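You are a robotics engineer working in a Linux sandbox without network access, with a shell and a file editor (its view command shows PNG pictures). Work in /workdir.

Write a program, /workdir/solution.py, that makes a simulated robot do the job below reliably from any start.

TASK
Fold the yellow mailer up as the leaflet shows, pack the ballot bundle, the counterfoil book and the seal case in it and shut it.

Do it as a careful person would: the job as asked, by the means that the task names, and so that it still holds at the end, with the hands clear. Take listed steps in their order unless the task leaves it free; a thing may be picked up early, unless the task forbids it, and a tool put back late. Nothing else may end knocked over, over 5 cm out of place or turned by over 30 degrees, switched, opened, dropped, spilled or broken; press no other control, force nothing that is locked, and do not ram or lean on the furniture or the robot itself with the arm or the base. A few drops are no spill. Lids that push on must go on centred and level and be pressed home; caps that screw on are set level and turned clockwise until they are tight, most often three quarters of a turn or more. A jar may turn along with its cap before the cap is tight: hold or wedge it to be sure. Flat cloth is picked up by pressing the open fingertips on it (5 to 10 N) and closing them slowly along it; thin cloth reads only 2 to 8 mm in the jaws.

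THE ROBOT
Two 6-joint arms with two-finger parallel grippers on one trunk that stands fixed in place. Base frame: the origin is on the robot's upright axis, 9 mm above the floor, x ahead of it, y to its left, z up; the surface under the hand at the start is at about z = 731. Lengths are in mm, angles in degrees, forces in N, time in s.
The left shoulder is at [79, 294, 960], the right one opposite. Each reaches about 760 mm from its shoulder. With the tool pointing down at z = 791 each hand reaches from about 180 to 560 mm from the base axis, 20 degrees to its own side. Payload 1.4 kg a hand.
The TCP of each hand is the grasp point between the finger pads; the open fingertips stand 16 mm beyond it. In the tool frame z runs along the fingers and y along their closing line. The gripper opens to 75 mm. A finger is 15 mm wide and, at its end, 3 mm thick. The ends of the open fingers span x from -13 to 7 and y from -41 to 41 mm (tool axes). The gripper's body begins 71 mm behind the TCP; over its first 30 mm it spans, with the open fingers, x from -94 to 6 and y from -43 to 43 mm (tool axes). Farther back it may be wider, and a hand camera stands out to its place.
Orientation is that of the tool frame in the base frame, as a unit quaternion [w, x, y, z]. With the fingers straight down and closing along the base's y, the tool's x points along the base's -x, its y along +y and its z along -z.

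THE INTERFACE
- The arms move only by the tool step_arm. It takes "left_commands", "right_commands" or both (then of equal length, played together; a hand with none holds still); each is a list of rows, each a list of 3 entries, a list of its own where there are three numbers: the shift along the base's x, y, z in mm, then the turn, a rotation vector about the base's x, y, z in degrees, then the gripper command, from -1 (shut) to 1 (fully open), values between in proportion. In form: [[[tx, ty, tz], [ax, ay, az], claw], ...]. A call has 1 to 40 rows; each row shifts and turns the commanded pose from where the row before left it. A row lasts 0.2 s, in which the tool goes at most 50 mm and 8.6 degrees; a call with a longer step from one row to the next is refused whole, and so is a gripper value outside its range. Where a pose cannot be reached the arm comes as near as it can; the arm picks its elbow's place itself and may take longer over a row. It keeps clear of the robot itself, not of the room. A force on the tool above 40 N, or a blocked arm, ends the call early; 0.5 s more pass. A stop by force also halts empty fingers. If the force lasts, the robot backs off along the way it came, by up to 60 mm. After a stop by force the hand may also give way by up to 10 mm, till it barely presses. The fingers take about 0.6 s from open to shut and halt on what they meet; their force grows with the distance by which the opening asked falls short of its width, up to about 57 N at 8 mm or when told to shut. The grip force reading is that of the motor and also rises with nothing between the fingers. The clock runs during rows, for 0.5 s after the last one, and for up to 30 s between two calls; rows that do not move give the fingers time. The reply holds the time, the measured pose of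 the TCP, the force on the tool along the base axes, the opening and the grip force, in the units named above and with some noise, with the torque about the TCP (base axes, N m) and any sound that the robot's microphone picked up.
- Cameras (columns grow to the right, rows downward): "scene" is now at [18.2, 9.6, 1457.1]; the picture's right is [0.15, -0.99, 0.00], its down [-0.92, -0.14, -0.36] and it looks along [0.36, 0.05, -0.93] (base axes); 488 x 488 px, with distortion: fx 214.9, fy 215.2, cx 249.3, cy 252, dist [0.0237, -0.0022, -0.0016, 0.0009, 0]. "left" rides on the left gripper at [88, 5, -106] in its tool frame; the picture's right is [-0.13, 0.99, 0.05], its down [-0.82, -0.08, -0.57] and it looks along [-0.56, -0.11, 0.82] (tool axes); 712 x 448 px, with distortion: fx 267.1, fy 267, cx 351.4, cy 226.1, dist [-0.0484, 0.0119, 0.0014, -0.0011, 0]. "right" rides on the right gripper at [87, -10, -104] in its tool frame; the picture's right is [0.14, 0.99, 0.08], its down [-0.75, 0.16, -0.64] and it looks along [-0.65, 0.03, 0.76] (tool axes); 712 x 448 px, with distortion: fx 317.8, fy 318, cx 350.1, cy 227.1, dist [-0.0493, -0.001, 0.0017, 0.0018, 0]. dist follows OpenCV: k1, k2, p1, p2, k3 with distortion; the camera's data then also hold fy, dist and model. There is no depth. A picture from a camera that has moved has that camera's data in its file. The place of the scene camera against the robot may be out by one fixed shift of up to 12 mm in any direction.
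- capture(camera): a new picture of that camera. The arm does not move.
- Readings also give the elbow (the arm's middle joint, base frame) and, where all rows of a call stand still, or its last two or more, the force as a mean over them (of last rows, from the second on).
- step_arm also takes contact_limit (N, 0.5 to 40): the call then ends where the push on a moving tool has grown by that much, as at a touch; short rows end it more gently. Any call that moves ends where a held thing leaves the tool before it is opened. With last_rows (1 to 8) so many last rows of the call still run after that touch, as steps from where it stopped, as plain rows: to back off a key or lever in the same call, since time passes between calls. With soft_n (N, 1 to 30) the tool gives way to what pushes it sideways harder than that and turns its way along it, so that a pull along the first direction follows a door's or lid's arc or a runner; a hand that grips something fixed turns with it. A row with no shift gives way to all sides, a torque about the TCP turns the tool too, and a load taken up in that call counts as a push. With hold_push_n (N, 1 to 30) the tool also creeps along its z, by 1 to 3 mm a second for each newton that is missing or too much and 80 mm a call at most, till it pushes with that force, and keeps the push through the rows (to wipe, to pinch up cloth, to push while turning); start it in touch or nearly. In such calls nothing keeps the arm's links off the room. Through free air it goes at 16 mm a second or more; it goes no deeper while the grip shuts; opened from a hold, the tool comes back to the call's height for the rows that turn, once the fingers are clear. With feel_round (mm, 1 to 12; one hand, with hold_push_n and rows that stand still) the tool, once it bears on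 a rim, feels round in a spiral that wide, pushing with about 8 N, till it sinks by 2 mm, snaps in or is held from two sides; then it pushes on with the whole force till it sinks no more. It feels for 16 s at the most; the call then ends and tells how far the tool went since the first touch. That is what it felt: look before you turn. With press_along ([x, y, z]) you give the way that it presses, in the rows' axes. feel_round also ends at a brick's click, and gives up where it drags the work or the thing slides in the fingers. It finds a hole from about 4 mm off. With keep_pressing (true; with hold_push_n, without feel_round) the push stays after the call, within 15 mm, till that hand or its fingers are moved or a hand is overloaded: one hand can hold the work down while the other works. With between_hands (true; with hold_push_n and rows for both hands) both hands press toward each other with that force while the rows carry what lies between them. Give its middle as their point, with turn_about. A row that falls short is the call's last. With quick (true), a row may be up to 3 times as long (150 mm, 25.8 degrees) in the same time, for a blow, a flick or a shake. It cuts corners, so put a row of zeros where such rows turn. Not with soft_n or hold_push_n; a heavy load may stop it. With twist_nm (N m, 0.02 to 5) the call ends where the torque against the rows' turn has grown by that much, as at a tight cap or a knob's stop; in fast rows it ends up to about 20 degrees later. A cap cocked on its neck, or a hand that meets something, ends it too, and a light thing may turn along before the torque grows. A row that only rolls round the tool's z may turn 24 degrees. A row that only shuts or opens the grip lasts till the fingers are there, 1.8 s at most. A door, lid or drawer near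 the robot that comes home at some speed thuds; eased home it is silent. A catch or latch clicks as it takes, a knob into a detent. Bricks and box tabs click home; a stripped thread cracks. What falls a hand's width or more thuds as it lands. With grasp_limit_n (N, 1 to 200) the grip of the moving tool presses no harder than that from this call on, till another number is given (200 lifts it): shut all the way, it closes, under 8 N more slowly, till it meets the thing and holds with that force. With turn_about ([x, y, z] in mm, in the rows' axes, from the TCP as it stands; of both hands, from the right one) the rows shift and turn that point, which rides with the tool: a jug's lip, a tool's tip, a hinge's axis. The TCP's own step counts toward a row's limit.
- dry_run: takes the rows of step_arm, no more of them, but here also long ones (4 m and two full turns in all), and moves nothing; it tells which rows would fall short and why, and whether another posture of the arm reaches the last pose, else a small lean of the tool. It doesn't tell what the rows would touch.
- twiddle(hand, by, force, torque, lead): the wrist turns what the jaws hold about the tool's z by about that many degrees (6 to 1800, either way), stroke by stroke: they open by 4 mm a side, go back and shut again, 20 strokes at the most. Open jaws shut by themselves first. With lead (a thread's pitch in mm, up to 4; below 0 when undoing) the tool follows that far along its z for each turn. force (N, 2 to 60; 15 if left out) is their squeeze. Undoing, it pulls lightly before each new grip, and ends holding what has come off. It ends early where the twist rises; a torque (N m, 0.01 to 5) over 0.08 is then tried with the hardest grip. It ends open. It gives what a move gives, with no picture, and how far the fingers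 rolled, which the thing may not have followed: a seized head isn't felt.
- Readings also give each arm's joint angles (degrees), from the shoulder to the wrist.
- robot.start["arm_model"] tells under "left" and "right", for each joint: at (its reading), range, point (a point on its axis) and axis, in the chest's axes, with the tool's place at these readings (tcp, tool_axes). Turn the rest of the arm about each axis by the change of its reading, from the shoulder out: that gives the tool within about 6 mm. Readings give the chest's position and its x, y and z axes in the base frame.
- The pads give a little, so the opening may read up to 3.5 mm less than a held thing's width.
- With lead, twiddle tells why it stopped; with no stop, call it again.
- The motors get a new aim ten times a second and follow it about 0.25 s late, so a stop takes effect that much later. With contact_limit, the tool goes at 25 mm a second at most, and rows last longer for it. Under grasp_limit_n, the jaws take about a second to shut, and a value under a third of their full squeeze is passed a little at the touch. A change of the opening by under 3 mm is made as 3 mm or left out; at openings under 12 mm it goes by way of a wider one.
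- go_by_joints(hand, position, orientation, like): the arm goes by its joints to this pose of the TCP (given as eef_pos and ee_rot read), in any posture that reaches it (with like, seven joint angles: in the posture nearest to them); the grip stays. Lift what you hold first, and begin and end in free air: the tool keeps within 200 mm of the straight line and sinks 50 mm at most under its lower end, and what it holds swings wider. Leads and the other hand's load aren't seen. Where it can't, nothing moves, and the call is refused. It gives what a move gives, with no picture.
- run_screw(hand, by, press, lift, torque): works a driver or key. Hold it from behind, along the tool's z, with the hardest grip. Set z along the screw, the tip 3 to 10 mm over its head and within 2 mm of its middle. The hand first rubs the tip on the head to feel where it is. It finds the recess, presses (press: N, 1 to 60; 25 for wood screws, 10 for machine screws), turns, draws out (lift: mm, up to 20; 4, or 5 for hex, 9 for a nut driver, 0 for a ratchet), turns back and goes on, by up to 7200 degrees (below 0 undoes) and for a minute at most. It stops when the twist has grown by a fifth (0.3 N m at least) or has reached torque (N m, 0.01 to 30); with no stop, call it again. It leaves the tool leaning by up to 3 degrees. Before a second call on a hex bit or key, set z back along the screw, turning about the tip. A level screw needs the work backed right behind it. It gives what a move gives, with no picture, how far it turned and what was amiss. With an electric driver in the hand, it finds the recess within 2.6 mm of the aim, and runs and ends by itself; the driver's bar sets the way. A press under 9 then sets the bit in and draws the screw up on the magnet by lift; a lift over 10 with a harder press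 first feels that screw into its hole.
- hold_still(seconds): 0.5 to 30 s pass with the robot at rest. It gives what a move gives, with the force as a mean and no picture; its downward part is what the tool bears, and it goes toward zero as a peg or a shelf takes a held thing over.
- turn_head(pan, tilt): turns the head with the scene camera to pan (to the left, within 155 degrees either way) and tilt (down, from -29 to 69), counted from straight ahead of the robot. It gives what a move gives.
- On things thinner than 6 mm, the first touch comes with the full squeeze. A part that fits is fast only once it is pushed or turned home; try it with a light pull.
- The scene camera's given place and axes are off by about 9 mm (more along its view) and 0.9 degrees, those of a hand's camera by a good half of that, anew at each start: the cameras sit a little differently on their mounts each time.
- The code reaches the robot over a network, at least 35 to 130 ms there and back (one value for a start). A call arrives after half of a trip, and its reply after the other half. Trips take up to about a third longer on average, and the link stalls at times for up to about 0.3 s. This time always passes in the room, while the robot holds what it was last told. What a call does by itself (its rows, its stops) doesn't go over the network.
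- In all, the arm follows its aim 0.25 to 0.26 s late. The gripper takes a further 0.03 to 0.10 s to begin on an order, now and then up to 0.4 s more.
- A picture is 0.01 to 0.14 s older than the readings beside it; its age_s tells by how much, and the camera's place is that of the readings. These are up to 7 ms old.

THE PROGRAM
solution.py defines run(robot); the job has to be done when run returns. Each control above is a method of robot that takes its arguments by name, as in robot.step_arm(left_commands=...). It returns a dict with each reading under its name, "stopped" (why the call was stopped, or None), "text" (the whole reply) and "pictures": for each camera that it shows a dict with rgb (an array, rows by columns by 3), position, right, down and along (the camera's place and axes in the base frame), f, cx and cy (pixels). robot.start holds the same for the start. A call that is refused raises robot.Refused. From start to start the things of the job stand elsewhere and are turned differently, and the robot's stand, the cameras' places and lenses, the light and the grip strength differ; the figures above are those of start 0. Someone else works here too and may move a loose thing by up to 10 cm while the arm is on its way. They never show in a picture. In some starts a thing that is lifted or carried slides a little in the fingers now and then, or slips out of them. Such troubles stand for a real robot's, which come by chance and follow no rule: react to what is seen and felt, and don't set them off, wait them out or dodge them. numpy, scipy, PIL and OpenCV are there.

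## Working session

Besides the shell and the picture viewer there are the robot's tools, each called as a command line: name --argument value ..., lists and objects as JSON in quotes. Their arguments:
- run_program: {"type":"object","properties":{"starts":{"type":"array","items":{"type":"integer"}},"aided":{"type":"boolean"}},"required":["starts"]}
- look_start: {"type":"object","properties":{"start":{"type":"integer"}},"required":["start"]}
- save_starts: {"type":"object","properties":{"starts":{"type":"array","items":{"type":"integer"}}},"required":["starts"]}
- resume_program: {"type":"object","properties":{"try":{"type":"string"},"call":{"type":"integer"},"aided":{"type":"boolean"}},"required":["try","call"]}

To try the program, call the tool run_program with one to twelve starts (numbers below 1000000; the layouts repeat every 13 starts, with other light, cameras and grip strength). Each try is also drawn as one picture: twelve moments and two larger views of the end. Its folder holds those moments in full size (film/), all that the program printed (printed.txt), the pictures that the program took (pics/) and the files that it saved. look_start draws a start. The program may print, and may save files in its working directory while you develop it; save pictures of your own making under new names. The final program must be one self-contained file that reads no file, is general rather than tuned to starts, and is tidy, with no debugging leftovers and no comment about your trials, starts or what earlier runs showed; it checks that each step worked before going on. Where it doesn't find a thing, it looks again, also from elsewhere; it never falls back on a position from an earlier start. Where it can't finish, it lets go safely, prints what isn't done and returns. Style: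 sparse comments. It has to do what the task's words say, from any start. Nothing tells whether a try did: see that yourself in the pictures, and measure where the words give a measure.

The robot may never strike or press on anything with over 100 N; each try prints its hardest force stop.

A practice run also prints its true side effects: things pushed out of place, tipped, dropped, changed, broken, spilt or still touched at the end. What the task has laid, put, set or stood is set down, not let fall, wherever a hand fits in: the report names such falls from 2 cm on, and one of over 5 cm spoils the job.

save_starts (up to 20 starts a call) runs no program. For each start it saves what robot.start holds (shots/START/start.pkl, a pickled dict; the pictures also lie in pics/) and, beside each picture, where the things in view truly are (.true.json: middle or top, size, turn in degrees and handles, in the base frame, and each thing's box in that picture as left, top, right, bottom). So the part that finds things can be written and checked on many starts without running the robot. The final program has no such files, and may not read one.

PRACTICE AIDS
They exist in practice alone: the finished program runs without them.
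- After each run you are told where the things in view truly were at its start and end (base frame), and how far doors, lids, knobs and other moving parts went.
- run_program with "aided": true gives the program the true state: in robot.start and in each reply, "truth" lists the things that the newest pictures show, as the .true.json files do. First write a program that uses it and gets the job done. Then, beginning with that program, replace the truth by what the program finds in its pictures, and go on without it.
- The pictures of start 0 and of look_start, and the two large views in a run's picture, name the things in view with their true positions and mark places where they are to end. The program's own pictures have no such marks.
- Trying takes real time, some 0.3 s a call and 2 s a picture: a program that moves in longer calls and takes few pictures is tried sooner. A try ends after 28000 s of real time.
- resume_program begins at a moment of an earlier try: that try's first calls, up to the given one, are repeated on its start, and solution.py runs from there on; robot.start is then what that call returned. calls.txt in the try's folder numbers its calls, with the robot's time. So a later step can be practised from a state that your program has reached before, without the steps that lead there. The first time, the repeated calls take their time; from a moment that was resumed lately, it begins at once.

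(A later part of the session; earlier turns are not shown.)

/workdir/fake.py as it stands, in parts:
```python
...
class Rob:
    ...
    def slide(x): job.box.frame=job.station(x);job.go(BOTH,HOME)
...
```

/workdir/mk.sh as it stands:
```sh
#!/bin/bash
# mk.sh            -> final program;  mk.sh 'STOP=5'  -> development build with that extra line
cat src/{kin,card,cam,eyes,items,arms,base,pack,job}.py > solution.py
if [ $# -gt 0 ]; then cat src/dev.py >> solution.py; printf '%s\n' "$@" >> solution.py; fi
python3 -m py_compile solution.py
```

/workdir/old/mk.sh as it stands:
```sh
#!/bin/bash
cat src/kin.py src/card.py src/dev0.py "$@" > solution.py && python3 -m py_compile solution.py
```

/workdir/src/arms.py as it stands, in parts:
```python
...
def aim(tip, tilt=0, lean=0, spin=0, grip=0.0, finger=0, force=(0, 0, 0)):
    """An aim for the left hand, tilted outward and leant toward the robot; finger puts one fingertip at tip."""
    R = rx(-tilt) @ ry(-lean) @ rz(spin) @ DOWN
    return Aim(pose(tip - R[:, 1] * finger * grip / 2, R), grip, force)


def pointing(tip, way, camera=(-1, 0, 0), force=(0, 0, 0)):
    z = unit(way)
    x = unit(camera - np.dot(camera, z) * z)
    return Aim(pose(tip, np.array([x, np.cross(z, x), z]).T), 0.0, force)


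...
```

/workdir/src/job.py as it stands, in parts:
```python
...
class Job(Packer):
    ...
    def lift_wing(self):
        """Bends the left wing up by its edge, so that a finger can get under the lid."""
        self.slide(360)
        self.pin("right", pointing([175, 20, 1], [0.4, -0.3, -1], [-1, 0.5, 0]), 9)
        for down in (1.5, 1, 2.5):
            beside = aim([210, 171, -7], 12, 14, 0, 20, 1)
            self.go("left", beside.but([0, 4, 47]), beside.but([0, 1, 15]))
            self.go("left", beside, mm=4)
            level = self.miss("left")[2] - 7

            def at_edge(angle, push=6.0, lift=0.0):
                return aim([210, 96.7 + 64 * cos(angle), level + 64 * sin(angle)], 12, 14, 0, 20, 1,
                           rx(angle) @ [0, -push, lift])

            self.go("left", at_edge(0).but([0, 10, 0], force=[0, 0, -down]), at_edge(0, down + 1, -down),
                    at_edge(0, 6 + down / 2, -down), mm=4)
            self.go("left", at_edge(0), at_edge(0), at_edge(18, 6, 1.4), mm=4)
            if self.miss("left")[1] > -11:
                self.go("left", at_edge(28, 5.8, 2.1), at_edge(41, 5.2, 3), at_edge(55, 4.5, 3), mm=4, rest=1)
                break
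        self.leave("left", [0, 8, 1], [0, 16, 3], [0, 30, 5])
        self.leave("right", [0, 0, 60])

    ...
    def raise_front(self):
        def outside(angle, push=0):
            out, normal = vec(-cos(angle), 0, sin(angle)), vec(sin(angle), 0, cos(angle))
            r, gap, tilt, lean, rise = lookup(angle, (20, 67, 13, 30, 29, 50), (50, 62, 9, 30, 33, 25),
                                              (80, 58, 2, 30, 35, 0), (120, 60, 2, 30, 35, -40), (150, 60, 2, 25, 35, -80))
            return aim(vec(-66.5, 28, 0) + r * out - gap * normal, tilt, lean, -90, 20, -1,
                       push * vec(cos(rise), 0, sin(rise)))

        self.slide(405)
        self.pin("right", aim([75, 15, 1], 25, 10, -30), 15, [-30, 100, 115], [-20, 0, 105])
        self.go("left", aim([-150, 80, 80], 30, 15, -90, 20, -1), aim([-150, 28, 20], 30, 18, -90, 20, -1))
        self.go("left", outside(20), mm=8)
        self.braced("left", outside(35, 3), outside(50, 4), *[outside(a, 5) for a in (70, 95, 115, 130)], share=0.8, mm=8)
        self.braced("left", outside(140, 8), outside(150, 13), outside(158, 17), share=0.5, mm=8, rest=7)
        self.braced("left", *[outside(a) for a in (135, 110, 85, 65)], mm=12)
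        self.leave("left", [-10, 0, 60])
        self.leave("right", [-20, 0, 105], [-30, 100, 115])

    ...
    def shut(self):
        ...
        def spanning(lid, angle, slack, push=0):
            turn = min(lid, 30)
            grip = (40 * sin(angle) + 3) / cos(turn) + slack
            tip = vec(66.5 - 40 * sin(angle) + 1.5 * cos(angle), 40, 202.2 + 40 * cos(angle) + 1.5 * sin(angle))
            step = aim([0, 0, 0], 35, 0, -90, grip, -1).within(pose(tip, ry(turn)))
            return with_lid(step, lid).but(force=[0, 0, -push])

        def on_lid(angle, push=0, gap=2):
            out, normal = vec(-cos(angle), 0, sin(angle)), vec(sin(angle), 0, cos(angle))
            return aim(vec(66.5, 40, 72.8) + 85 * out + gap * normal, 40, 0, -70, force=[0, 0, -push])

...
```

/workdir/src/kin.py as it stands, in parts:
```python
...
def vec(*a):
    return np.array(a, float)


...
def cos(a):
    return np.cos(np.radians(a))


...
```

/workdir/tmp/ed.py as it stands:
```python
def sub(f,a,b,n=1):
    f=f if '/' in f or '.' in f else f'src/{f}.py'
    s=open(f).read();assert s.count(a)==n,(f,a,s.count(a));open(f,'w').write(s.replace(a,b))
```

```bash
cd /workdir && python3 - <<'E'
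exec(open('tmp/ed.py').read())
sub('job','pointing([175, 20, 1], [0.4, -0.3, -1], [-1, 0.5, 0]), 9)','aim([180, 45, 1], 25, 20, 20), 9)')
sub('job','aim([75, 15, 1], 25, 10, -30)','aim([75, 30, 1], 35, 0, 0)')
sub('job','aim(vec(66.5, 40, 72.8) + 85 * out + gap * normal, 40, 0, -70,','aim(vec(66.5, 55, 72.8) + 85 * out + gap * normal, 50, 0, -90,')
sub('job','1.5 * cos(angle), 40, 202.2','1.5 * cos(angle), 48, 202.2')
sub('job','step = aim([0, 0, 0], 35, 0, -90, grip, -1)','step = aim([0, 0, 0], 40, 0, -90, grip, -1)')
sub('job','self.slide(405)','self.slide(410)')
E
./mk.sh && python3 fake.py 'check(0);check(60);check(-40)'
```

```text
0 raise_front/raise_front:10 {'l plate': 22}
0 raise_front/raise_front:11 {'l plate': 21}
0 raise_front/raise_front:12 {'l plate': 23}
0 fold_earsr/fold_ears:12 {'hands': 24}
0 fold_earsl/fold_ears:12 {'hands': 24}
60 raise_front/raise_front:10 {'l plate': 18}
60 raise_front/raise_front:11 {'l plate': 16}
60 raise_front/raise_front:12 {'l plate': 18}
60 fold_earsr/fold_ears:12 {'hands': 24}
60 fold_earsl/fold_ears:12 {'hands': 24}
60 fold_wingl/fold_wing:10 {'l q4': 4}
60 shut/shut:14 {'r q4': 0, 'r reach': -10}
60 shut/shut:15 {'r reach': -5}
-40 lift_wing/lift_wing:18 {'l reach': 3}
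-40 lift_wing/leave:2 {'l reach': 3}
-40 raise_front/raise_front:10 {'l plate': 21}
-40 raise_front/raise_front:11 {'l plate': 23}
-40 fold_earsr/fold_ears:12 {'hands': 24}
-40 fold_earsl/fold_ears:12 {'hands': 24}
-40 fold_wingr/fold_wing:10 {'r q4': 6}
```

```bash
cd /workdir && ./mk.sh 'STOP=9'
```

```text
(no output)
```

run_program --starts '[4,10,12]' --aided true

```text
start 4: the program ran to its end; ended at 440 s after 270 calls; force stops 0; side effects: none; picture: runs/071_start4/film.png
truly, at the start (base frame, mm): yellow mailer middle [328.0, 6.0, 737.0], turned -83.0 degrees; ballot bundle middle [310.0, 371.0, 743.0], turned 10.0 degrees; yellow mailer inside top [332.0, 6.0, 738.0], turned -83.0 degrees; counterfoil book middle [461.0, -371.0, 743.0], turned 94.0 degrees; seal case middle [419.0, 287.0, 743.0], turned 99.0 degrees; yellow mailer left wall top middle [306.0, 189.0, 737.0], turned to 0.0 degrees (shut 90.0, open 0.0); yellow mailer left inner wall middle [302.0, 228.0, 737.0], turned to 0.0 degrees (shut 90.0, open 0.0); yellow mailer left outer wall middle [311.0, 150.0, 737.0], turned to 0.0 degrees (shut 90.0, open 0.0); yellow mailer right outer wall middle [345.0, -138.0, 737.0], turned to -0.0 degrees (shut 90.0, open 0.0); yellow mailer left back ear middle [413.0, 152.0, 737.0], turned to 0.0 degrees (shut 90.0, open 0.0); yellow mailer right wall top middle [350.0, -178.0, 737.0], turned to 0.0 degrees (shut 90.0, open 0.0); yellow mailer right front ear middle [243.0, -140.0, 737.0], turned to -0.0 degrees (shut 90.0, open 0.0); yellow mailer front wall middle [226.0, -6.0, 737.0], turned to 0.0 degrees (shut 90.0, open 0.0); yellow mailer right back ear middle [445.0, -116.0, 737.0], turned to 0.0 degrees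 (shut 90.0, open 0.0); yellow mailer back wall middle [431.0, 18.0, 737.0], turned to -0.0 degrees (shut 90.0, open 0.0); yellow mailer right inner wall middle [355.0, -217.0, 737.0], turned to 0.0 degrees (shut 90.0, open 0.0)
truly, at the end (base frame, mm): yellow mailer middle [369.0, 20.0, 737.0], turned -88.0 degrees; ballot bundle middle [346.0, 535.0, 743.0], turned 40.0 degrees; yellow mailer inside top [373.0, 20.0, 738.0], turned -88.0 degrees; counterfoil book middle [461.0, -371.0, 743.0], turned 94.0 degrees; seal case middle [510.0, 381.0, 743.0], turned -170.0 degrees; yellow mailer left lid wing middle [434.0, 144.0, 876.0], turned to 23.4 degrees (shut 90.0, open 0.0); yellow mailer left inner wall middle [363.0, 244.0, 737.0], turned to 0.0 degrees (shut 90.0, open 0.0); yellow mailer right inner wall middle [374.0, -204.0, 737.0], turned to 0.3 degrees (shut 90.0, open 0.0); yellow mailer left wall top middle [364.0, 205.0, 737.0], turned to -0.0 degrees (shut 90.0, open 0.0); yellow mailer left back ear middle [442.0, 156.0, 771.0], turned to -14.7 degrees (shut 90.0, open 0.0); yellow mailer right lid wing middle [451.0, -102.0, 875.0], turned to 0.4 degrees (shut 90.0, open 0.0); yellow mailer right wall top middle [373.0, -165.0, 737.0], turned to -0.3 degrees (shut 90.0, open 0.0); yellow mailer left outer wall middle [365.0, 165.0, 737.0], turned to 0.0 degrees (shut 90.0, open 0.0); yellow mailer left front ear middle [284.0, 152.0, 770.0], turned to -16.0 degrees (shut 90.0, open 0.0); yellow mailer right outer wall middle [372.0, -125.0, 737.0], turned to 0.0 degrees (shut 90.0, open 0.0); yellow mailer right front ear middle [291.0, -116.0, 770.0], turned to -16.0 degrees (shut 90.0, open 0.0)
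truly, parts that move: yellow mailer left wall top turns from 90 (shut) to 0 (open) degrees: 0 at the start, -0.1 to 0 on the way, -0 at the end; yellow mailer left inner wall turns from 90 (shut) to 0 (open) degrees: 0 at the start, 0 to 0.1 on the way, 0 at the end; yellow mailer left outer wall turns from 90 (shut) to 0 (open) degrees: 0 at the start, -0.1 to 2.1 on the way, 0 at the end; yellow mailer right outer wall turns from 90 (shut) to 0 (open) degrees: -0 at the start, -0 to 2.3 on the way, 0 at the end; yellow mailer left back ear turns from 90 (shut) to 0 (open) degrees: 0 at the start, -30.9 to 0 on the way, -14.7 at the end; yellow mailer right wall top turns from 90 (shut) to 0 (open) degrees: 0 at the start, -0.3 to 0 on the way, -0.3 at the end; yellow mailer right front ear turns from 90 (shut) to 0 (open) degrees: -0 at the start, -37.4 to -0 on the way, -16 at the end; yellow mailer front wall turns from 90 (shut) to 0 (open) degrees: 0 at the start, 0 to 151 on the way, 79.6 at the end

start 10: the program ran to its end; ended at 85 s after 49 calls; force stops 0; side effects: none; picture: runs/071_start10/film.png
truly, at the start (base frame, mm): yellow mailer middle [423.0, 74.0, 742.0], turned 138.0 degrees; ballot bundle middle [580.0, 318.0, 749.0], turned 157.0 degrees; yellow mailer inside top [420.0, 71.0, 744.0], turned 138.0 degrees; counterfoil book middle [425.0, -389.0, 749.0], turned -175.0 degrees; seal case middle [436.0, 374.0, 749.0], turned 131.0 degrees; yellow mailer lid middle [285.0, -77.0, 742.0], turned to -0.0 degrees (shut 90.0, open 0.0); yellow mailer right lid wing middle [193.0, 6.0, 742.0], turned to 0.0 degrees (shut 90.0, open 0.0); yellow mailer back wall middle [353.0, -2.0, 742.0], turned to -0.0 degrees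 (shut 90.0, open 0.0); yellow mailer right back ear middle [254.0, 90.0, 742.0], turned to 0.0 degrees (shut 90.0, open 0.0); yellow mailer tuck flap middle [220.0, -150.0, 742.0], turned to -0.0 degrees (shut 90.0, open 0.0); yellow mailer left lid wing middle [377.0, -161.0, 742.0], turned to 0.0 degrees (shut 90.0, open 0.0); yellow mailer left back ear middle [455.0, -92.0, 742.0], turned to 0.0 degrees (shut 90.0, open 0.0); yellow mailer right outer wall middle [315.0, 172.0, 742.0], turned to -0.0 degrees (shut 90.0, open 0.0); yellow mailer right wall top middle [286.0, 198.0, 742.0], turned to 0.0 degrees (shut 90.0, open 0.0); yellow mailer right inner wall middle [256.0, 225.0, 742.0], turned to 0.0 degrees (shut 90.0, open 0.0); yellow mailer left outer wall middle [530.0, -23.0, 742.0], turned to -0.0 degrees (shut 90.0, open 0.0)
truly, at the end (base frame, mm): yellow mailer middle [423.0, 74.0, 742.0], turned 138.0 degrees; ballot bundle middle [618.0, 363.0, 749.0], turned -173.0 degrees; yellow mailer inside top [420.0, 71.0, 744.0], turned 138.0 degrees; counterfoil book middle [425.0, -389.0, 749.0], turned -175.0 degrees; seal case middle [500.0, 401.0, 749.0], turned -167.0 degrees; yellow mailer right front ear middle [391.0, 240.0, 742.0], turned to -0.0 degrees (shut 90.0, open 0.0); yellow mailer right wall top middle [286.0, 198.0, 742.0], turned to 0.0 degrees (shut 90.0, open 0.0); yellow mailer right outer wall middle [315.0, 172.0, 742.0], turned to -0.0 degrees (shut 90.0, open 0.0); yellow mailer left lid wing middle [377.0, -161.0, 742.0], turned to 0.0 degrees (shut 90.0, open 0.0); yellow mailer right inner wall middle [256.0, 225.0, 742.0], turned to 0.0 degrees (shut 90.0, open 0.0); yellow mailer front wall middle [492.0, 151.0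, 742.0], turned to 0.0 degrees (shut 90.0, open 0.0); yellow mailer tuck flap middle [220.0, -150.0, 742.0], turned to -0.0 degrees (shut 90.0, open 0.0); yellow mailer left back ear middle [455.0, -92.0, 742.0], turned to 0.0 degrees (shut 90.0, open 0.0); yellow mailer lid middle [285.0, -77.0, 742.0], turned to -0.0 degrees (shut 90.0, open 0.0); yellow mailer right back ear middle [254.0, 90.0, 742.0], turned to 0.0 degrees (shut 90.0, open 0.0); yellow mailer back wall middle [353.0, -2.0, 742.0], turned to -0.0 degrees (shut 90.0, open 0.0)
truly, parts that move: yellow mailer lid turns from 90 (shut) to 0 (open) degrees: -0 at the start, -0 to -0 on the way, -0 at the end; yellow mailer right lid wing turns from 90 (shut) to 0 (open) degrees: 0 at the start, 0 to 0 on the way, 0 at the end; yellow mailer back wall turns from 90 (shut) to 0 (open) degrees: -0 at the start, -0 to -0 on the way, -0 at the end; yellow mailer right back ear turns from 90 (shut) to 0 (open) degrees: 0 at the start, 0 to 0 on the way, 0 at the end; yellow mailer tuck flap turns from 90 (shut) to 0 (open) degrees: -0 at the start, -0 to -0 on the way, -0 at the end; yellow mailer left lid wing turns from 90 (shut) to 0 (open) degrees: 0 at the start, 0 to 0 on the way, 0 at the end; yellow mailer left back ear turns from 90 (shut) to 0 (open) degrees: 0 at the start, 0 to 0 on the way, 0 at the end; yellow mailer right outer wall turns from 90 (shut) to 0 (open) degrees: -0 at the start, -0 to -0 on the way, -0 at the end

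start 12: the program ran to its end; ended at 79 s after 49 calls; force stops 0; side effects: none; picture: runs/071_start12/film.png
truly, at the start (base frame, mm): yellow mailer middle [477.0, 59.0, 751.0], turned -179.0 degrees; ballot bundle middle [525.0, -356.0, 757.0], turned -140.0 degrees; yellow mailer inside top [477.0, 55.0, 752.0], turned -179.0 degrees; counterfoil book middle [527.0, 286.0, 757.0], turned 53.0 degrees; seal case middle [451.0, 454.0, 757.0], turned -140.0 degrees; yellow mailer right back ear middle [343.0, -44.0, 751.0], turned to 0.0 degrees (shut 90.0, open 0.0); yellow mailer right inner wall middle [253.0, 57.0, 751.0], turned to 0.0 degrees (shut 90.0, open 0.0); yellow mailer right wall top middle [292.0, 57.0, 751.0], turned to 0.0 degrees (shut 90.0, open 0.0); yellow mailer right outer wall middle [332.0, 58.0, 751.0], turned to -0.0 degrees (shut 90.0, open 0.0); yellow mailer right lid wing middle [355.0, -147.0, 751.0], turned to 0.0 degrees (shut 90.0, open 0.0); yellow mailer back wall middle [478.0, -44.0, 751.0], turned to -0.0 degrees (shut 90.0, open 0.0); yellow mailer right front ear middle [341.0, 160.0, 751.0], turned to -0.0 degrees (shut 90.0, open 0.0); yellow mailer lid middle [479.0, -145.0, 751.0], turned to 0.0 degrees (shut 90.0, open 0.0); yellow mailer tuck flap middle [481.0, -243.0, 751.0], turned to -0.0 degrees (shut 90.0, open 0.0); yellow mailer front wall middle [476.0, 162.0, 751.0], turned to 0.0 degrees (shut 90.0, open 0.0); yellow mailer left back ear middle [613.0, -41.0, 751.0], turned to 0.0 degrees (shut 90.0, open 0.0)
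truly, at the end (base frame, mm): yellow mailer middle [477.0, 59.0, 751.0], turned -179.0 degrees; ballot bundle middle [525.0, -356.0, 757.0], turned -140.0 degrees; yellow mailer inside top [477.0, 55.0, 752.0], turned -179.0 degrees; counterfoil book middle [562.0, 388.0, 757.0], turned 10.0 degrees; seal case middle [478.0, 448.0, 757.0], turned -160.0 degrees; yellow mailer right front ear middle [341.0, 160.0, 751.0], turned to -0.0 degrees (shut 90.0, open 0.0); yellow mailer right lid wing middle [355.0, -147.0, 751.0], turned to 0.0 degrees (shut 90.0, open 0.0); yellow mailer tuck flap middle [481.0, -243.0, 751.0], turned to -0.0 degrees (shut 90.0, open 0.0); yellow mailer front wall middle [476.0, 162.0, 751.0], turned to 0.0 degrees (shut 90.0, open 0.0); yellow mailer lid middle [479.0, -145.0, 751.0], turned to 0.0 degrees (shut 90.0, open 0.0); yellow mailer right outer wall middle [332.0, 58.0, 751.0], turned to -0.0 degrees (shut 90.0, open 0.0); yellow mailer right wall top middle [292.0, 57.0, 751.0], turned to 0.0 degrees (shut 90.0, open 0.0); yellow mailer right back ear middle [343.0, -44.0, 751.0], turned to 0.0 degrees (shut 90.0, open 0.0); yellow mailer right inner wall middle [253.0, 57.0, 751.0], turned to 0.0 degrees (shut 90.0, open 0.0); yellow mailer back wall middle [478.0, -44.0, 751.0], turned to -0.0 degrees (shut 90.0, open 0.0); yellow mailer left lid wing middle [604.0, -144.0, 751.0], turned to 0.0 degrees (shut 90.0, open 0.0)
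truly, parts that move: yellow mailer right back ear turns from 90 (shut) to 0 (open) degrees: 0 at the start, 0 to 0 on the way, 0 at the end; yellow mailer right inner wall turns from 90 (shut) to 0 (open) degrees: 0 at the start, 0 to 0 on the way, 0 at the end; yellow mailer right wall top turns from 90 (shut) to 0 (open) degrees: 0 at the start, 0 to 0 on the way, 0 at the end; yellow mailer right outer wall turns from 90 (shut) to 0 (open) degrees: -0 at the start, -0 to -0 on the way, -0 at the end; yellow mailer right lid wing turns from 90 (shut) to 0 (open) degrees: 0 at the start, 0 to 0 on the way, 0 at the end; yellow mailer back wall turns from 90 (shut) to 0 (open) degrees: -0 at the start, -0 to -0 on the way, -0 at the end; yellow mailer right front ear turns from 90 (shut) to 0 (open) degrees: -0 at the start, -0 to -0 on the way, -0 at the end; yellow mailer lid turns from 90 (shut) to 0 (open) degrees: 0 at the start, 0 to 0 on the way, 0 at the end
```

```bash
cd /workdir; cut -c1-170 runs/071_start4/out.txt | grep -v "^  [0-9]* \(leave\|survey\|calibrate\|pick\|put\|park\|locate\)" | head -150; for s in 10 12; do tail -12 runs/071_start$s/out.txt | cut -c1-200; done
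```

```text
-- 0 find the things
  1 look_around l[-100 480 238]e[-1 1 -3]F[-2 -1 -1]g75 r[-100 480 238]e[-2 1 -1]F[-2 -2 -2]g75 box[-72 6 7] 
 * 15 spot scene ballot bundle True [304 373 12] err [-6 3 2]
 * 15 spot scene counterfoil book True [454 -363 93] err [8 6 -1]
 * 15 spot scene seal case True [412 289 99] err [3 7 0]
gauge [-6 2 1] [-0.   0.2  0.3 -1.6 -0.3 -0.9 -5.6  0.   4.7 -0.2 -0.1 -0.  -8.3  0.8 -0.6] [-0.   0.3  0.5  1.  -0.1 -0.7  0.8 -1.   4.   0.3  0.   0.   2.2 -0.3  1. ]
== 0 call 16 t=24
-- 1 clear a space
 * 16 spot scene ballot bundle True [304 373 12] err [-1 0 2]
 * 18 spot left ballot bundle True [302 374 9] err [-3 2 -1]
 * 32 see 0.98 [322 8 7] box[0 0 0]
 * 32 spot scene seal case False [412 289 99] err [1 2 0]
 * 34 spot scene seal case True [412 289 99] err [1 2 0]
 * 36 spot left seal case True [431 246 96] err [7 0 -2]
 * 38 spot left seal case True [432 245 99] err [5 -1 1]
 * 52 see 0.98 [322 8 7] box[0 0 0]
== 1 call 53 t=89
-- 2 lay the mailer straight
  54 stroke l[-5 195 40]e[-3 -1 0]F[0 0 1]g0 r[-5 195 40]e[-4 0 -1]F[0 0 2]g0 box[0 0 0] 
  56 stroke l[-5 195 10]e[-3 -1 -1]F[0 0 1]g0 r[-5 195 10]e[-5 -1 -1]F[0 0 2]g0 box[0 0 0] 
  57 stroke l[-5 195 1]e[0 3 -4]F[0 0 6]g0 r[-5 195 1]e[-10 2 -2]F[-1 2 10]g0 box[0 0 0] 
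  59 stroke l[53 202 1]e[18 4 -5]F[-4 0 5]g0 r[15 186 1]e[23 -3 0]F[-1 0 2]g0 box[43 7 -5] 
  60 stroke l[53 202 70]e[2 4 0]F[0 0 0]g0 r[15 186 70]e[1 1 1]F[0 0 0]g0 box[42 6 -5] 
 * 64 see 0.98 [363 19 2] box[0 -1 0]
== 2 call 65 t=102
-- 3 check the hands against the cameras
 * 81 see 0.98 [362 18 2] box[1 1 0]
gauge [-7 1 0] [ 0.   0.1  0.1 -1.1 -0.3 -0.7 -6.8 -0.3  9.7 -0.3 -0.2  0.1 -9.3  2.4  0.3] [ 0.   0.   0.7  1.2 -0.1  0.2 -0.3 -3.9  5.5  0.2  0.5 -0.7  2.3 -1.9  0.2]
== 3 call 82 t=122
-- 4 lift a wing
  83 pin r[180 45 10]e[-2 1 -1]F[0 2 2]g0 box[0 0 0] 
  86 pin r[180 45 1]e[-6 4 -2]F[-1 1 12]g0 box[0 0 0] 
 * 87 see 0.97 [362 18 2] box[0 0 0]
  88 lift_wing l[210 162 10]e[-3 0 -1]F[0 0 0]g20 box[0 0 0] 
  89 lift_wing l[210 161 -5]e[-4 1 7]F[-2 1 3]g20 box[0 0 0] 
  91 lift_wing l[210 151 2]e[-6 -4 0]F[-4 7 3]g21 box[0 0 0] 
  92 lift_wing l[210 148 22]e[-5 -2 -7]F[0 6 -1]g21 box[1 1 0] lw=10
  93 lift_wing l[210 124 54]e[-7 -31 0]F[-3 1 0]g20 box[1 1 0] lw=0
 * 99 see 0.97 [363 19 2] box[0 0 0] lw=-0/0
  100 pin r[180 45 10]e[-2 0 0]F[0 0 1]g0 box[0 0 0] 
  103 pin r[180 45 1]e[-7 4 -2]F[-4 1 13]g0 box[0 0 0] 
 * 104 see 0.97 [364 20 2] box[-1 -1 0]
  105 lift_wing l[210 162 10]e[-3 1 -1]F[1 0 0]g21 box[-1 -1 0] 
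  106 lift_wing l[210 161 -5]e[-5 2 7]F[0 0 5]g21 box[-1 -1 0] 
  108 lift_wing l[210 151 2]e[-5 -6 1]F[-4 7 3]g21 box[-1 -1 0] 
  109 lift_wing l[210 148 21]e[-4 -4 -6]F[1 5 -1]g21 box[-1 -1 0] lw=11
  110 lift_wing l[210 124 54]e[-8 -30 -2]F[-4 2 -1]g21 box[-1 -1 0] 
 * 116 see 0.98 [364 19 2] box[0 0 0] lw=9/9
  117 pin r[180 45 10]e[-3 0 -1]F[1 0 2]g0 box[0 0 0] 
  120 pin r[180 45 1]e[-6 3 -2]F[-3 2 11]g0 box[0 0 0] 
 * 121 see 0.96 [364 20 2] box[-1 -1 0]
  122 lift_wing l[210 162 10]e[-6 2 -3]F[-3 1 0]g20 box[-1 -1 0] lw=6
  123 lift_wing l[210 161 -5]e[-5 3 7]F[-1 2 5]g20 box[-1 -1 0] lw=2
  125 lift_wing l[210 151 2]e[-3 -6 1]F[-2 7 3]g21 box[-1 -1 0] 
  126 lift_wing l[210 148 21]e[-3 -7 2]F[-4 5 0]g20 box[-1 -1 0] lw=21
  127 lift_wing l[210 124 54]e[-4 -14 -3]F[-5 3 0]g20 box[-1 -1 0] lw=65
 * 133 see 0.97 [365 19 2] box[0 1 0] lw=30/31
== 4 call 134 t=208
-- 5 crease the front wall
  135 pin r[-85 10 10]e[-3 2 -2]F[-1 1 1]g0 box[0 1 0] 
  137 pin r[-85 10 1]e[-6 4 3]F[-2 2 20]g0 box[0 1 0] 
 * 138 see 0.96 [365 20 2] box[-1 -1 0]
  139 reach_under_lid l[216 180 13]e[-8 2 -8]F[-4 -1 1]g0 box[-1 -1 0] 
  140 reach_under_lid l[216 106 3]e[-1 4 -1]F[2 1 0]g0 box[-1 -1 0] lw=45
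  141 crease_front l[30 106 266]e[2 3 -1]F[3 1 -1]g0 box[-39 0 0]t64 f=64 b=9 lid=4 lw=36
  142 crease_front l[216 190 55]e[-1 0 -3]F[0 0 -1]g0 box[-1 -1 0]t10 f=10 b=-1 lid=0 lw=31
 * 147 see 0.98 [366 19 1] box[0 0 0] f=20/nan
== 5 call 148 t=241
-- 6 raise the front wall
  149 stroke l[-5 195 40]e[-5 1 -4]F[1 0 1]g0 r[-5 195 40]e[-5 2 -2]F[0 -1 1]g0 box[0 0 0] f=20
  151 stroke l[-5 195 10]e[-6 0 -4]F[0 0 1]g0 r[-5 195 10]e[-7 1 -2]F[0 0 0]g0 box[0 0 0] 
  152 stroke l[-5 195 1]e[-7 3 -1]F[-3 1 13]g0 r[-5 195 1]e[-10 4 -1]F[-2 1 11]g0 box[0 0 0] 
  153 stroke l[28 254 1]e[-2 5 -1]F[-4 -2 9]g0 r[54 135 1]e[0 0 1]F[-3 2 6]g0 box[40 48 2] 
  154 stroke l[28 254 70]e[-1 3 -1]F[-1 1 -2]g0 r[54 135 70]e[0 -1 -1]F[-1 0 -1]g0 box[40 49 2] 
 * 158 see 0.20 [370 58 -4] box[33 15 8]
 * 158 see 0.98 [405 69 4] box[-1 0 0]
  159 pin r[75 30 10]e[-1 0 -1]F[-5 1 1]g0 box[-1 0 0] 
  164 pin r[75 30 1]e[-2 3 -3]F[0 0 14]g0 box[-1 0 0] 
 * 165 see 0.96 [406 71 4] box[-1 -1 0]
  166 raise_front l[-140 30 23]e[-8 9 -7]F[-1 2 1]g18 box[-1 -1 0] f=10
  167 raise_front l[-125 30 15]e[-7 2 -5]F[0 1 5]g19 box[-1 -2 0] 
  168 raise_front l[-21 31 52]e[-26 15 -25]F[-5 0 0]g18 r[75 31 1]e[3 0 -2]F[4 -1 12]g0 box[9 5 -4]t10 f=56 b=10
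  172 raise_front l[-3 30 30]e[-50 22 -28]F[-18 5 33]g19 r[75 31 1]e[3 1 -3]F[3 -1 14]g0 box[8 5 -4]t3 f=64 b=3
  174 raise_front l[-89 31 57]e[-5 4 -4]F[1 -1 -1]g18 r[75 31 1]e[5 2 -2]F[0 0 13]g0 box[8 5 -4]t5 f=41 b=5
 * 180 see 0.98 [414 77 0] box[0 0 0] f=34/34
  181 stroke l[-5 195 40]e[-4 2 -3]F[0 0 1]g0 r[-5 195 40]e[-2 -1 -2]F[1 0 1]g0 box[0 0 0] 
  183 stroke l[-5 195 10]e[-5 1 -4]F[1 0 1]g0 r[-5 195 10]e[-4 0 -3]F[0 0 1]g0 box[0 0 0] 
  184 stroke l[-5 195 1]e[-7 2 -1]F[-2 1 10]g0 r[-5 195 1]e[-6 3 -1]F[0 1 9]g0 box[0 0 0] 
  186 stroke l[-27 197 1]e[-10 4 0]F[4 1 8]g0 r[9 191 1]e[4 2 0]F[-4 2 6]g0 box[-1 5 5] 
  187 stroke l[-27 197 70]e[-1 4 -2]F[1 -1 -2]g0 r[9 191 70]e[0 1 -2]F[1 0 -1]g0 box[0 5 5] 
 * 191 see 0.97 [414 82 5] box[0 0 -1]
  192 pin r[75 30 10]e[2 0 -1]F[-6 2 0]g0 box[0 0 -1] 
  196 pin r[75 30 1]e[0 2 -2]F[-2 1 14]g0 box[0 0 -1] 
 * 197 see 0.97 [414 83 5] box[-1 -1 -1]
  198 raise_front l[-140 30 23]e[-5 2 -4]F[0 1 1]g21 box[-1 -1 -1] 
  199 raise_front l[-125 30 15]e[-15 3 -7]F[-4 2 9]g21 box[-1 -1 -1] f=29
  200 raise_front l[-21 31 52]e[-21 7 -19]F[-5 0 3]g21 r[74 31 1]e[1 0 -2]F[0 0 12]g0 box[4 2 -4] f=129
  205 raise_front l[-3 30 30]e[-29 8 -14]F[-16 3 28]g21 r[74 31 1]e[3 0 -3]F[3 1 15]g0 box[5 2 -4] f=151 lfe=-33 rfe=-33
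  207 raise_front l[-89 31 57]e[-3 2 -1]F[1 -1 1]g21 r[74 31 1]e[3 1 -2]F[-1 1 14]g0 box[5 2 -4] f=86 lfe=-16 rfe=-16
 * 213 see 0.90 [420 86 2] box[-1 0 0] f=84/86 lfe=-0/-16 rfe=-1/-16
== 6 call 214 t=346
-- 7 crease the back wall
  215 stroke l[-5 195 40]e[-3 0 -4]F[0 0 0]g0 r[-5 195 40]e[-4 1 -1]F[0 1 1]g0 box[-1 0 0] 
  217 stroke l[-5 195 10]e[-5 1 -3]F[0 1 1]g0 r[-5 195 10]e[-5 2 -1]F[0 1 0]g0 box[-1 0 0] 
  218 stroke l[-5 195 1]e[-7 2 -1]F[0 2 10]g0 r[-5 195 1]e[-8 4 -1]F[-1 1 9]g0 box[-1 0 0] 
  220 stroke l[-64 131 1]e[-3 2 0]F[1 3 6]g0 r[-71 259 1]e[-10 8 0]F[3 -1 8]g0 box[-46 -49 1] 
  221 stroke l[-64 131 70]e[0 0 -1]F[0 -1 -1]g0 r[-71 259 70]e[0 4 1]F[1 0 -1]g0 box[-46 -49 1] 
 * 225 see 0.05 [418 76 4] box[-44 -38 -1] lfe=-0/-16 rfe=-1/-16
 * 225 see 0.93 [377 35 3] box[-1 0 0] lfe=-0/-16 rfe=-1/-16
  226 stroke l[-5 195 40]e[-5 2 -3]F[0 1 1]g0 r[-5 195 40]e[-4 -1 -2]F[0 0 2]g0 box[-1 0 0] 
  228 stroke l[-5 195 10]e[-4 2 -3]F[-1 1 2]g0 r[-5 195 10]e[-5 -1 -2]F[-1 0 1]g0 box[-1 0 0] 
  229 stroke l[-5 195 1]e[-6 3 -1]F[-3 2 12]g0 r[-5 195 1]e[-8 2 -1]F[-1 1 10]g0 box[-1 0 0] 
  231 stroke l[-18 180 1]e[-7 0 1]F[3 2 4]g0 r[-27 209 1]e[-8 5 -1]F[4 -2 8]g0 box[-14 -13 -1] 
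  232 stroke l[-18 180 70]e[-2 -1 -2]F[0 0 0]g0 r[-27 209 70]e[1 4 1]F[-1 0 0]g0 box[-15 -14 -1] 
 * 236 see 0.95 [363 21 2] box[0 0 0] lfe=-0/-16 rfe=-1/-16
  237 pin r[15 5 10]e[-7 6 -5]F[-2 1 2]g0 box[0 0 0] 
  240 pin r[15 5 1]e[-8 6 1]F[-2 1 18]g0 box[0 0 0] 
 * 241 see 0.95 [364 22 2] box[-1 -1 0] lfe=-0/-16 rfe=-1/-16
  242 reach_under_lid l[216 180 13]e[-6 0 -5]F[-2 0 1]g0 box[-1 -1 0] 
  243 reach_under_lid l[216 106 3]e[-1 5 -1]F[2 1 -1]g0 box[-1 -1 0] lw=44
  244 crease_back l[72 106 150]e[-2 5 -1]F[4 3 -1]g0 r[14 6 1]e[-7 7 1]F[-3 2 20]g0 box[-1 -1 -1] b=80 lid=8 lw=52
  245 crease_back l[207 106 51]e[-3 3 -3]F[-3 0 2]g0 r[14 6 1]e[-9 6 1]F[-2 1 18]g0 box[-1 -1 -1] b=30 lid=0 lw=31
 * 251 see 0.95 [362 20 1] box[0 0 -1] b=29/nan lfe=-0/-16 rfe=-1/-16
== 7 call 252 t=403
-- 8 raise the back wall
  253 pin r[10 190 10]e[-6 1 -2]F[0 1 0]g0 box[0 0 -1] 
  255 pin r[10 190 1]e[-10 5 -2]F[-2 0 19]g0 box[0 0 -1] 
 * 256 see 0.94 [361 21 1] box[1 0 0] lfe=-0/-16 rfe=-1/-16
  257 raise_back l[253 65 72]e[-6 2 -7]F[-1 0 0]g0 box[1 0 0] 
  258 raise_back l[-4 65 97]e[-2 1 -5]F[1 1 1]g0 box[1 0 1] b=129 lid=6
  262 raise_back l[14 50 25]e[-9 -8 8]F[4 0 21]g0 box[1 0 1] f=80 b=150 lid=0 lbe=-31 lw=22 rbe=-31
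  263 raise_back l[104 65 93]e[-3 0 -4]F[-2 0 1]g0 box[1 0 1] b=84 lbe=-15 rbe=-15
  265 raise_back l[110 200 100]e[-2 -2 0]F[2 0 -1]g0 box[1 0 1] 
 * 269 see 0.84 [362 20 1] box[1 1 0] b=85/nan lfe=-0/-16 lbe=-1/-15 rfe=-1/-16
== 8 call 270 t=440
DONE
END f=80 b=84 lfe=-16 lbe=-15 lw=23 rfe=-16 rbe=-15 wall 486
  File "solution.py", line 793, in attempt
    act()
    ~~~^^
  File "solution.py", line 1129, in <lambda>
    self.attempt("slide the mailer", lambda: self.stroke(self.next_stroke(self.station(x))), there, tries=14)
                                                         ~~~~~~~~~~~~~~~~^^^^^^^^^^^^^^^^^
  File "solution.py", line 1133, in next_stroke
    return frames[len(frames) > 1 and norm(apply(frames[0], PIVOT) - apply(self.box.frame, PIVOT)) < 40]
           ~~~~~~^^^^^^^^^^^^^^^^^^^^^^^^^^^^^^^^^^^^^^^^^^^^^^^^^^^^^^^^^^^^^^^^^^^^^^^^^^^^^^^^^^^^^^^
TypeError: list indices must be integers or slices, not numpy.bool

END  wall 78
  File "solution.py", line 793, in attempt
    act()
    ~~~^^
  File "solution.py", line 1129, in <lambda>
    self.attempt("slide the mailer", lambda: self.stroke(self.next_stroke(self.station(x))), there, tries=14)
                                                         ~~~~~~~~~~~~~~~~^^^^^^^^^^^^^^^^^
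  File "solution.py", line 1133, in next_stroke
    return frames[len(frames) > 1 and norm(apply(frames[0], PIVOT) - apply(self.box.frame, PIVOT)) < 40]
           ~~~~~~^^^^^^^^^^^^^^^^^^^^^^^^^^^^^^^^^^^^^^^^^^^^^^^^^^^^^^^^^^^^^^^^^^^^^^^^^^^^^^^^^^^^^^^
TypeError: list indices must be integers or slices, not numpy.bool

END  wall 75
```

```bash
cd /workdir && grep -n "def " old/dev0.py exp/f6.py exp/f7.py | head -60; grep -n "peel" -r exp/*.py old/*.py | head
```

```text
old/dev0.py:4:def say(*a): _out.append(" ".join(str(vec(*x.values())) if isinstance(x, dict) else f'{x:.1f}' if isinstance(x, float) else str(x) for x in a))
old/dev0.py:6:def reading(reply, h):
old/dev0.py:17:    def __init__(self, T, grip=0.0, force=(0, 0, 0)):
old/dev0.py:19:    def within(self, F):
old/dev0.py:21:    def mirrored(self, side):
old/dev0.py:23:    def but(self, shift=(0, 0, 0), grip=None, force=(0, 0, 0)):
old/dev0.py:25:    def toward(self, o, s):
old/dev0.py:28:def tool(tip, z, x, grip=0.0, finger=0, force=(0, 0, 0)):
old/dev0.py:36:    def __init__(self, robot):
old/dev0.py:50:    def call(self, name, **kw):
old/dev0.py:55:    def save(self):
old/dev0.py:58:    def at(self, h): return forward(inverse(reading(self.last, h), SIDE[h])[0] + self.off[h], SIDE[h]) @ pose(TIP)
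old/dev0.py:59:    def cap(self, c): return self.call("capture", camera=c)["pictures"][c]
old/dev0.py:60:    def here(self, h): return self.aim[h].within(inv(self.B))
old/dev0.py:61:    def move(self, left=None, right=None, mm=30, deg=6, rest=0, world=False, **kw):
old/dev0.py:110:    def tip(self, h): return (inv(self.B) @ self.at(h))[:3, 3]
old/dev0.py:111:    def err(self, h): return self.tip(h) - self.here(h).T[:3, 3]
old/dev0.py:112:    def st(self, h):
old/dev0.py:114:    def truth(self):
old/dev0.py:116:    def show(self, hs="", label=""):
old/dev0.py:121:def run(robot):
old/dev0.py:131:def locate(b):
old/dev0.py:135:def both(b, As, **k): return b.move(left=As, right=[A.mirrored(-1) for A in As], **k)
old/dev0.py:137:def slide(b, goal):
old/dev0.py:145:def stages(b, todo):
old/dev0.py:163:def go(b, hs, As, **k):
old/dev0.py:167:def angle(b, name):
old/dev0.py:170:def need(b, name, lo, hi):
old/dev0.py:174:def peel(b, h, u, hinge, length, top, lean, push, lift=3, follow=1.0):
old/dev0.py:193:def aim(tip, tilt=0, lean=0, spin=0, grip=0.0, finger=0, force=(0, 0, 0)):
old/dev0.py:198:def braced(b, h, As, gain=1.0, **k):
exp/f6.py:1:def anchor(b,h,u,v,z=(0.1,-0.4,-1),x=(-0.3,1,0),f=12):
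exp/f6.py:4:def leave(b,h,*ds):
exp/f6.py:7:def page(w,v=106,r=150,f=(0,0),hinge=66.5,lag=0):
exp/f6.py:12:def s1(b):
exp/f6.py:15:def along(x,*rows):
exp/f6.py:17:def shift(b,x,y=0,yaw=0):
exp/f6.py:26:def hold(b,h,u=0,v=42,o=(14,25,0),f=15):
exp/f6.py:29:def unhold(b,h):
exp/f6.py:31:def s2(b):
exp/f6.py:37:def front(b):
exp/f6.py:39:    def F(w,f=0):
exp/f6.py:54:def back(b):
exp/f6.py:73:def ear(b,h,end):
exp/f6.py:75:    def E(e,f=0,r=45,z=32):
exp/f6.py:84:def restore(b,h):
exp/f6.py:89:def side(b,h):
exp/f6.py:92:    def G(w,r,grip,f=0,up=0):
exp/f6.py:99:def roll(b,h):
exp/f6.py:104:    def C(a):
exp/f6.py:121:def main(b):
exp/f7.py:1:def clamp(z=45,g=0,f=0,up=0): return aim([-10,104.7,z],0,30,0,g,0,[0,0,-f]).within(about([0,110,0],[-up,0,0]))
exp/f7.py:2:def roll2(b,h):
exp/f7.py:7:    def C(a):
exp/f7.py:18:def main(b):
exp/f7.py:19:    def ears():
exp/f7.py:24:    def under():
exp/f7.py:31:def pack(b,name,v):
exp/f7.py:42:def spread(b,h):
exp/f7.py:45:def W(e,phi,f=0,s=85,d=50,o=(50,-5,85)):
exp/f1.py:3:    peel(b,'lr',u,105,62,38,lean,5); locate(b); b.show()
exp/f1.py:41:    peel(b,h,0,108.3,150.4,25,0,3.5); locate(b); b.show()
exp/f2.py:12:    locate(b);anchor(b,'r',30,10);peel(b,'l',222,96.7,64,30,.4,5);locate(b);b.show()
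exp/f3.py:13:    locate(b);anchor(b,'r',175,20,(0.4,-0.3,-1),(-1,0.5,0),9);peel(b,'l',210,96.7,64,55,.25,6);locate(b);b.show();need(b,'left lid wing',12,90);leave(b,'r',[0,0,60])
exp/f4.py:50:    peel(b,h,-5,118,141,42,.2,4.5);locate(b);b.show()
exp/f6.py:13:    locate(b);anchor(b,'r',175,20,(0.4,-0.3,-1),(-1,0.5,0),9);peel(b,'l',210,96.7,64,55,14,6,3,0);locate(b);b.show();need(b,'left lid wing',12,90);leave(b,'r',[0,0,60])
old/dev0.py:174:def peel(b, h, u, hinge, length, top, lean, push, lift=3, follow=1.0):
old/dev0.py:190:    for a in np.linspace(top / 2, top, 3): go(b, h, arc(a), mm=4); b.show(h, "peeled")
```

```bash
cd /workdir && sed -n 174,192p old/dev0.py; sed -n 37,53p exp/f6.py; grep -h -B3 -A2 "peeled" runs/055*/out.txt runs/056*/out.txt 2>/dev/null | cut -c1-160 | head -40
```

```text
def peel(b, h, u, hinge, length, top, lean, push, lift=3, follow=1.0):
    """Lift a flat flap by its edge."""
    H = "left" if h == "l" else "right"
    e = hinge + length
    for down in (1.5, 1, 2.5):
        z0 = 0
        at = lambda v, z, f=(0, 0, 0), a=0: aim([u, v, z + z0], 12 - a * follow, lean + a * follow * .6, 0, 20, 1, f)
        go(b, h, [at(e + 14, 40), at(e + 11, 8)]); go(b, h, at(e + 10, -7), mm=4); b.show(h)
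        z0 = -7 + b.err(H)[2]
        b.aim[H] = b.aim[H].but([0, 0, z0 + 7])
        go(b, h, [at(e + 10, 0, [0, 0, -down]), at(e, 0, [0, -down - 1, -down]), at(e, 0, [0, -push - down / 2, -down])], mm=4); b.show(h, z0)
        arc = lambda a: at(hinge + length * cos(a), length * sin(a), rx(a) @ [0, -push * np.interp(a, [25, 60], [1, .7]), lift * min(a / 40, 1)], a)
        go(b, h, [arc(0), arc(0), arc(top / 3)], mm=4); b.show(h)
        if b.err(H)[1] * SIDE[H] > -11: break
        locate(b)
    else: raise Halt()
    for a in np.linspace(top / 2, top, 3): go(b, h, arc(a), mm=4); b.show(h, "peeled")
    go(b, h, [arc(top).but(), arc(top).but([0, 30, 5])], mm=8)

def front(b):
    hold(b,'r',75,15,(25,10,-30));locate(b)
    def F(w,f=0):
        er,n=vec(-cos(w),0,sin(w)),vec(sin(w),0,cos(w))
        r,lag,v,tilt,lean,up=along(w,(20,67,13,28,30,29,50),(50,62,9,28,30,33,25),(80,58,2,28,30,35,0),(120,60,2,28,30,35,-40),(150,60,2,28,25,35,-80))
        return aim(vec(-66.5,v,0)+r*er-lag*n,tilt,lean,-90,20,-1,f*vec(cos(up),0,sin(up)))
    b.busy=('front','left front ear','right front ear')
    go(b,'l',[aim([-150,80,80],30,15,-90,20,-1),aim([-150,28,20],30,18,-90,20,-1)]);go(b,'l',[F(20)],mm=8);b.show('l')
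    braced(b,'l',[F(35,3),F(50,4)],.8,mm=8);b.show('lr')
    for w in(70,95,115,130): braced(b,'l',[F(w,5)],.8,mm=8);b.show('lr',w)
    need(b,'front wall',120,180)
    for w,f in((140,8),(150,13),(158,17)): braced(b,'l',[F(w,f)],.5,mm=8);b.show('l',w)
    b.call('hold_still',seconds=1.5);b.show('l');b.cap('right')
    braced(b,'l',[F(w) for w in(135,110,85,65)],mm=12)
    b.fold.update({'front':83,'left front ear':-10,'right front ear':-10});b.busy=()
    go(b,'l',[F(65).but([-10,0,60]),HOME]);b.show();need(b,'front wall',65,100)
    unhold(b,'r')
```

```bash
cd /workdir && ls runs | tr '\n' ' ' | cut -c1-3000 | tr ' ' '\n' | tail -32 | tr '\n' ' '; grep -l " 158" runs/0[45]*/out.txt | tail -3; f=$(grep -l " 115" runs/0[45]*/out.txt | tail -1); echo $f; grep -B6 -A6 -m1 " 115" $f | cut -c1-200
```

```text
056_start0 057_start0 058_start0 059_start0 060_start0 061_start0 062_start0 063_start0 064_start0 065_start0 066_start0 067_start0 068_start0 069_start1 069_start10 069_start11 069_start12 069_start2 069_start21 069_start3 069_start4 069_start48 069_start5 069_start6 069_start7 070_start10 070_start4 070_start5 071_start10 071_start12 071_start4  runs/044_start0/out.txt
runs/045_start0/out.txt
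runs/055_start0/out.txt
runs/058_start0/out.txt
176  box[-1 -1  0] y-1 t0 bw=90 fw=88 lbe=90 lfe=90 liw=99 llw=19 low=90 lwt=82
178  r[ -26.3 -112.5   25. ] e[-2.3 -1.5 -7. ] F[-1 -1  1] box[1 0 0] y0 t0 fw=89 lbe=90 lfe=90 liw=99 low=90 lwt=82 rbe=88 rfe=91
179  r[-59.  -66.3  25.5] e[-11.   -1.5  -6.5] F[ 1 -1 -1] box[-1  0  0] y-1 t0 fw=89 lbe=90 lfe=90 liw=99 llw=19 low=90 lwt=82 rbe=88 rfe=172
181  box[-1  0  0] y-1 t0 bw=90 fw=89 lbe=90 lfe=90 liw=99 llw=19 low=90 lwt=82 rlw=1
182 == mark t=384 box[-1  0  0] y-1 t0 bw=90 fw=89 lbe=90 lfe=90 liw=99 llw=19 low=90 lwt=82 rlw=1
-- 13
183  l[-18.3 115.7  39.6] e[-8.3  4.7 -5.7] F[-1  1  3] box[-5  6 12] y-1 t6 bw=90 fw=89 lbe=90 lfe=90 liw=99 llw=19 low=90 lwt=81
186  r[ -28.2 -238.9   13.1] e[-3.2 -3.9 -6.9] F[ 0 -3 -1] box[-5  6 12] y-1 t6 bw=90 fw=89 lfe=90 liw=99 llw=19 low=90 lwt=81 rfe=93 row=1
187  l[-18.  108.6  38.7] e[-8.   3.9 -6.3] F[-3  2  4] box[-3  5  0] y-1 t0 bw=90 fw=89 lfe=90 liw=99 llw=19 low=90 lwt=81 rfe=93 riw=5 row=10 rwt=5
188 == mark t=392 box[-3  5  0] y-1 t0 bw=90 fw=89 lfe=90 liw=99 llw=19 low=90 lwt=81 rfe=93 riw=5 row=10 rwt=5
-- 14
189  r[  -5.1 -182.6   93.3] e[-3.1  0.3 -4.6] F[ 2 -1 -2] box[-2  4  0] y-1 t0 fw=89 lfe=90 liw=99 llw=19 low=90 lwt=81 rfe=93 riw=7 rlw=1 row=51 rwt=8
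190  r[  -5.1 -114.1   92.3] e[-3.1  0.7 -3.7] F[ 1 -1 -2] box[-2  4  0] y-1 t0 fw=89 lfe=90 liw=99 low=90 lwt=81 rbe=90 rfe=93 riw=6 rlw=1 row=90 rwt=7
```

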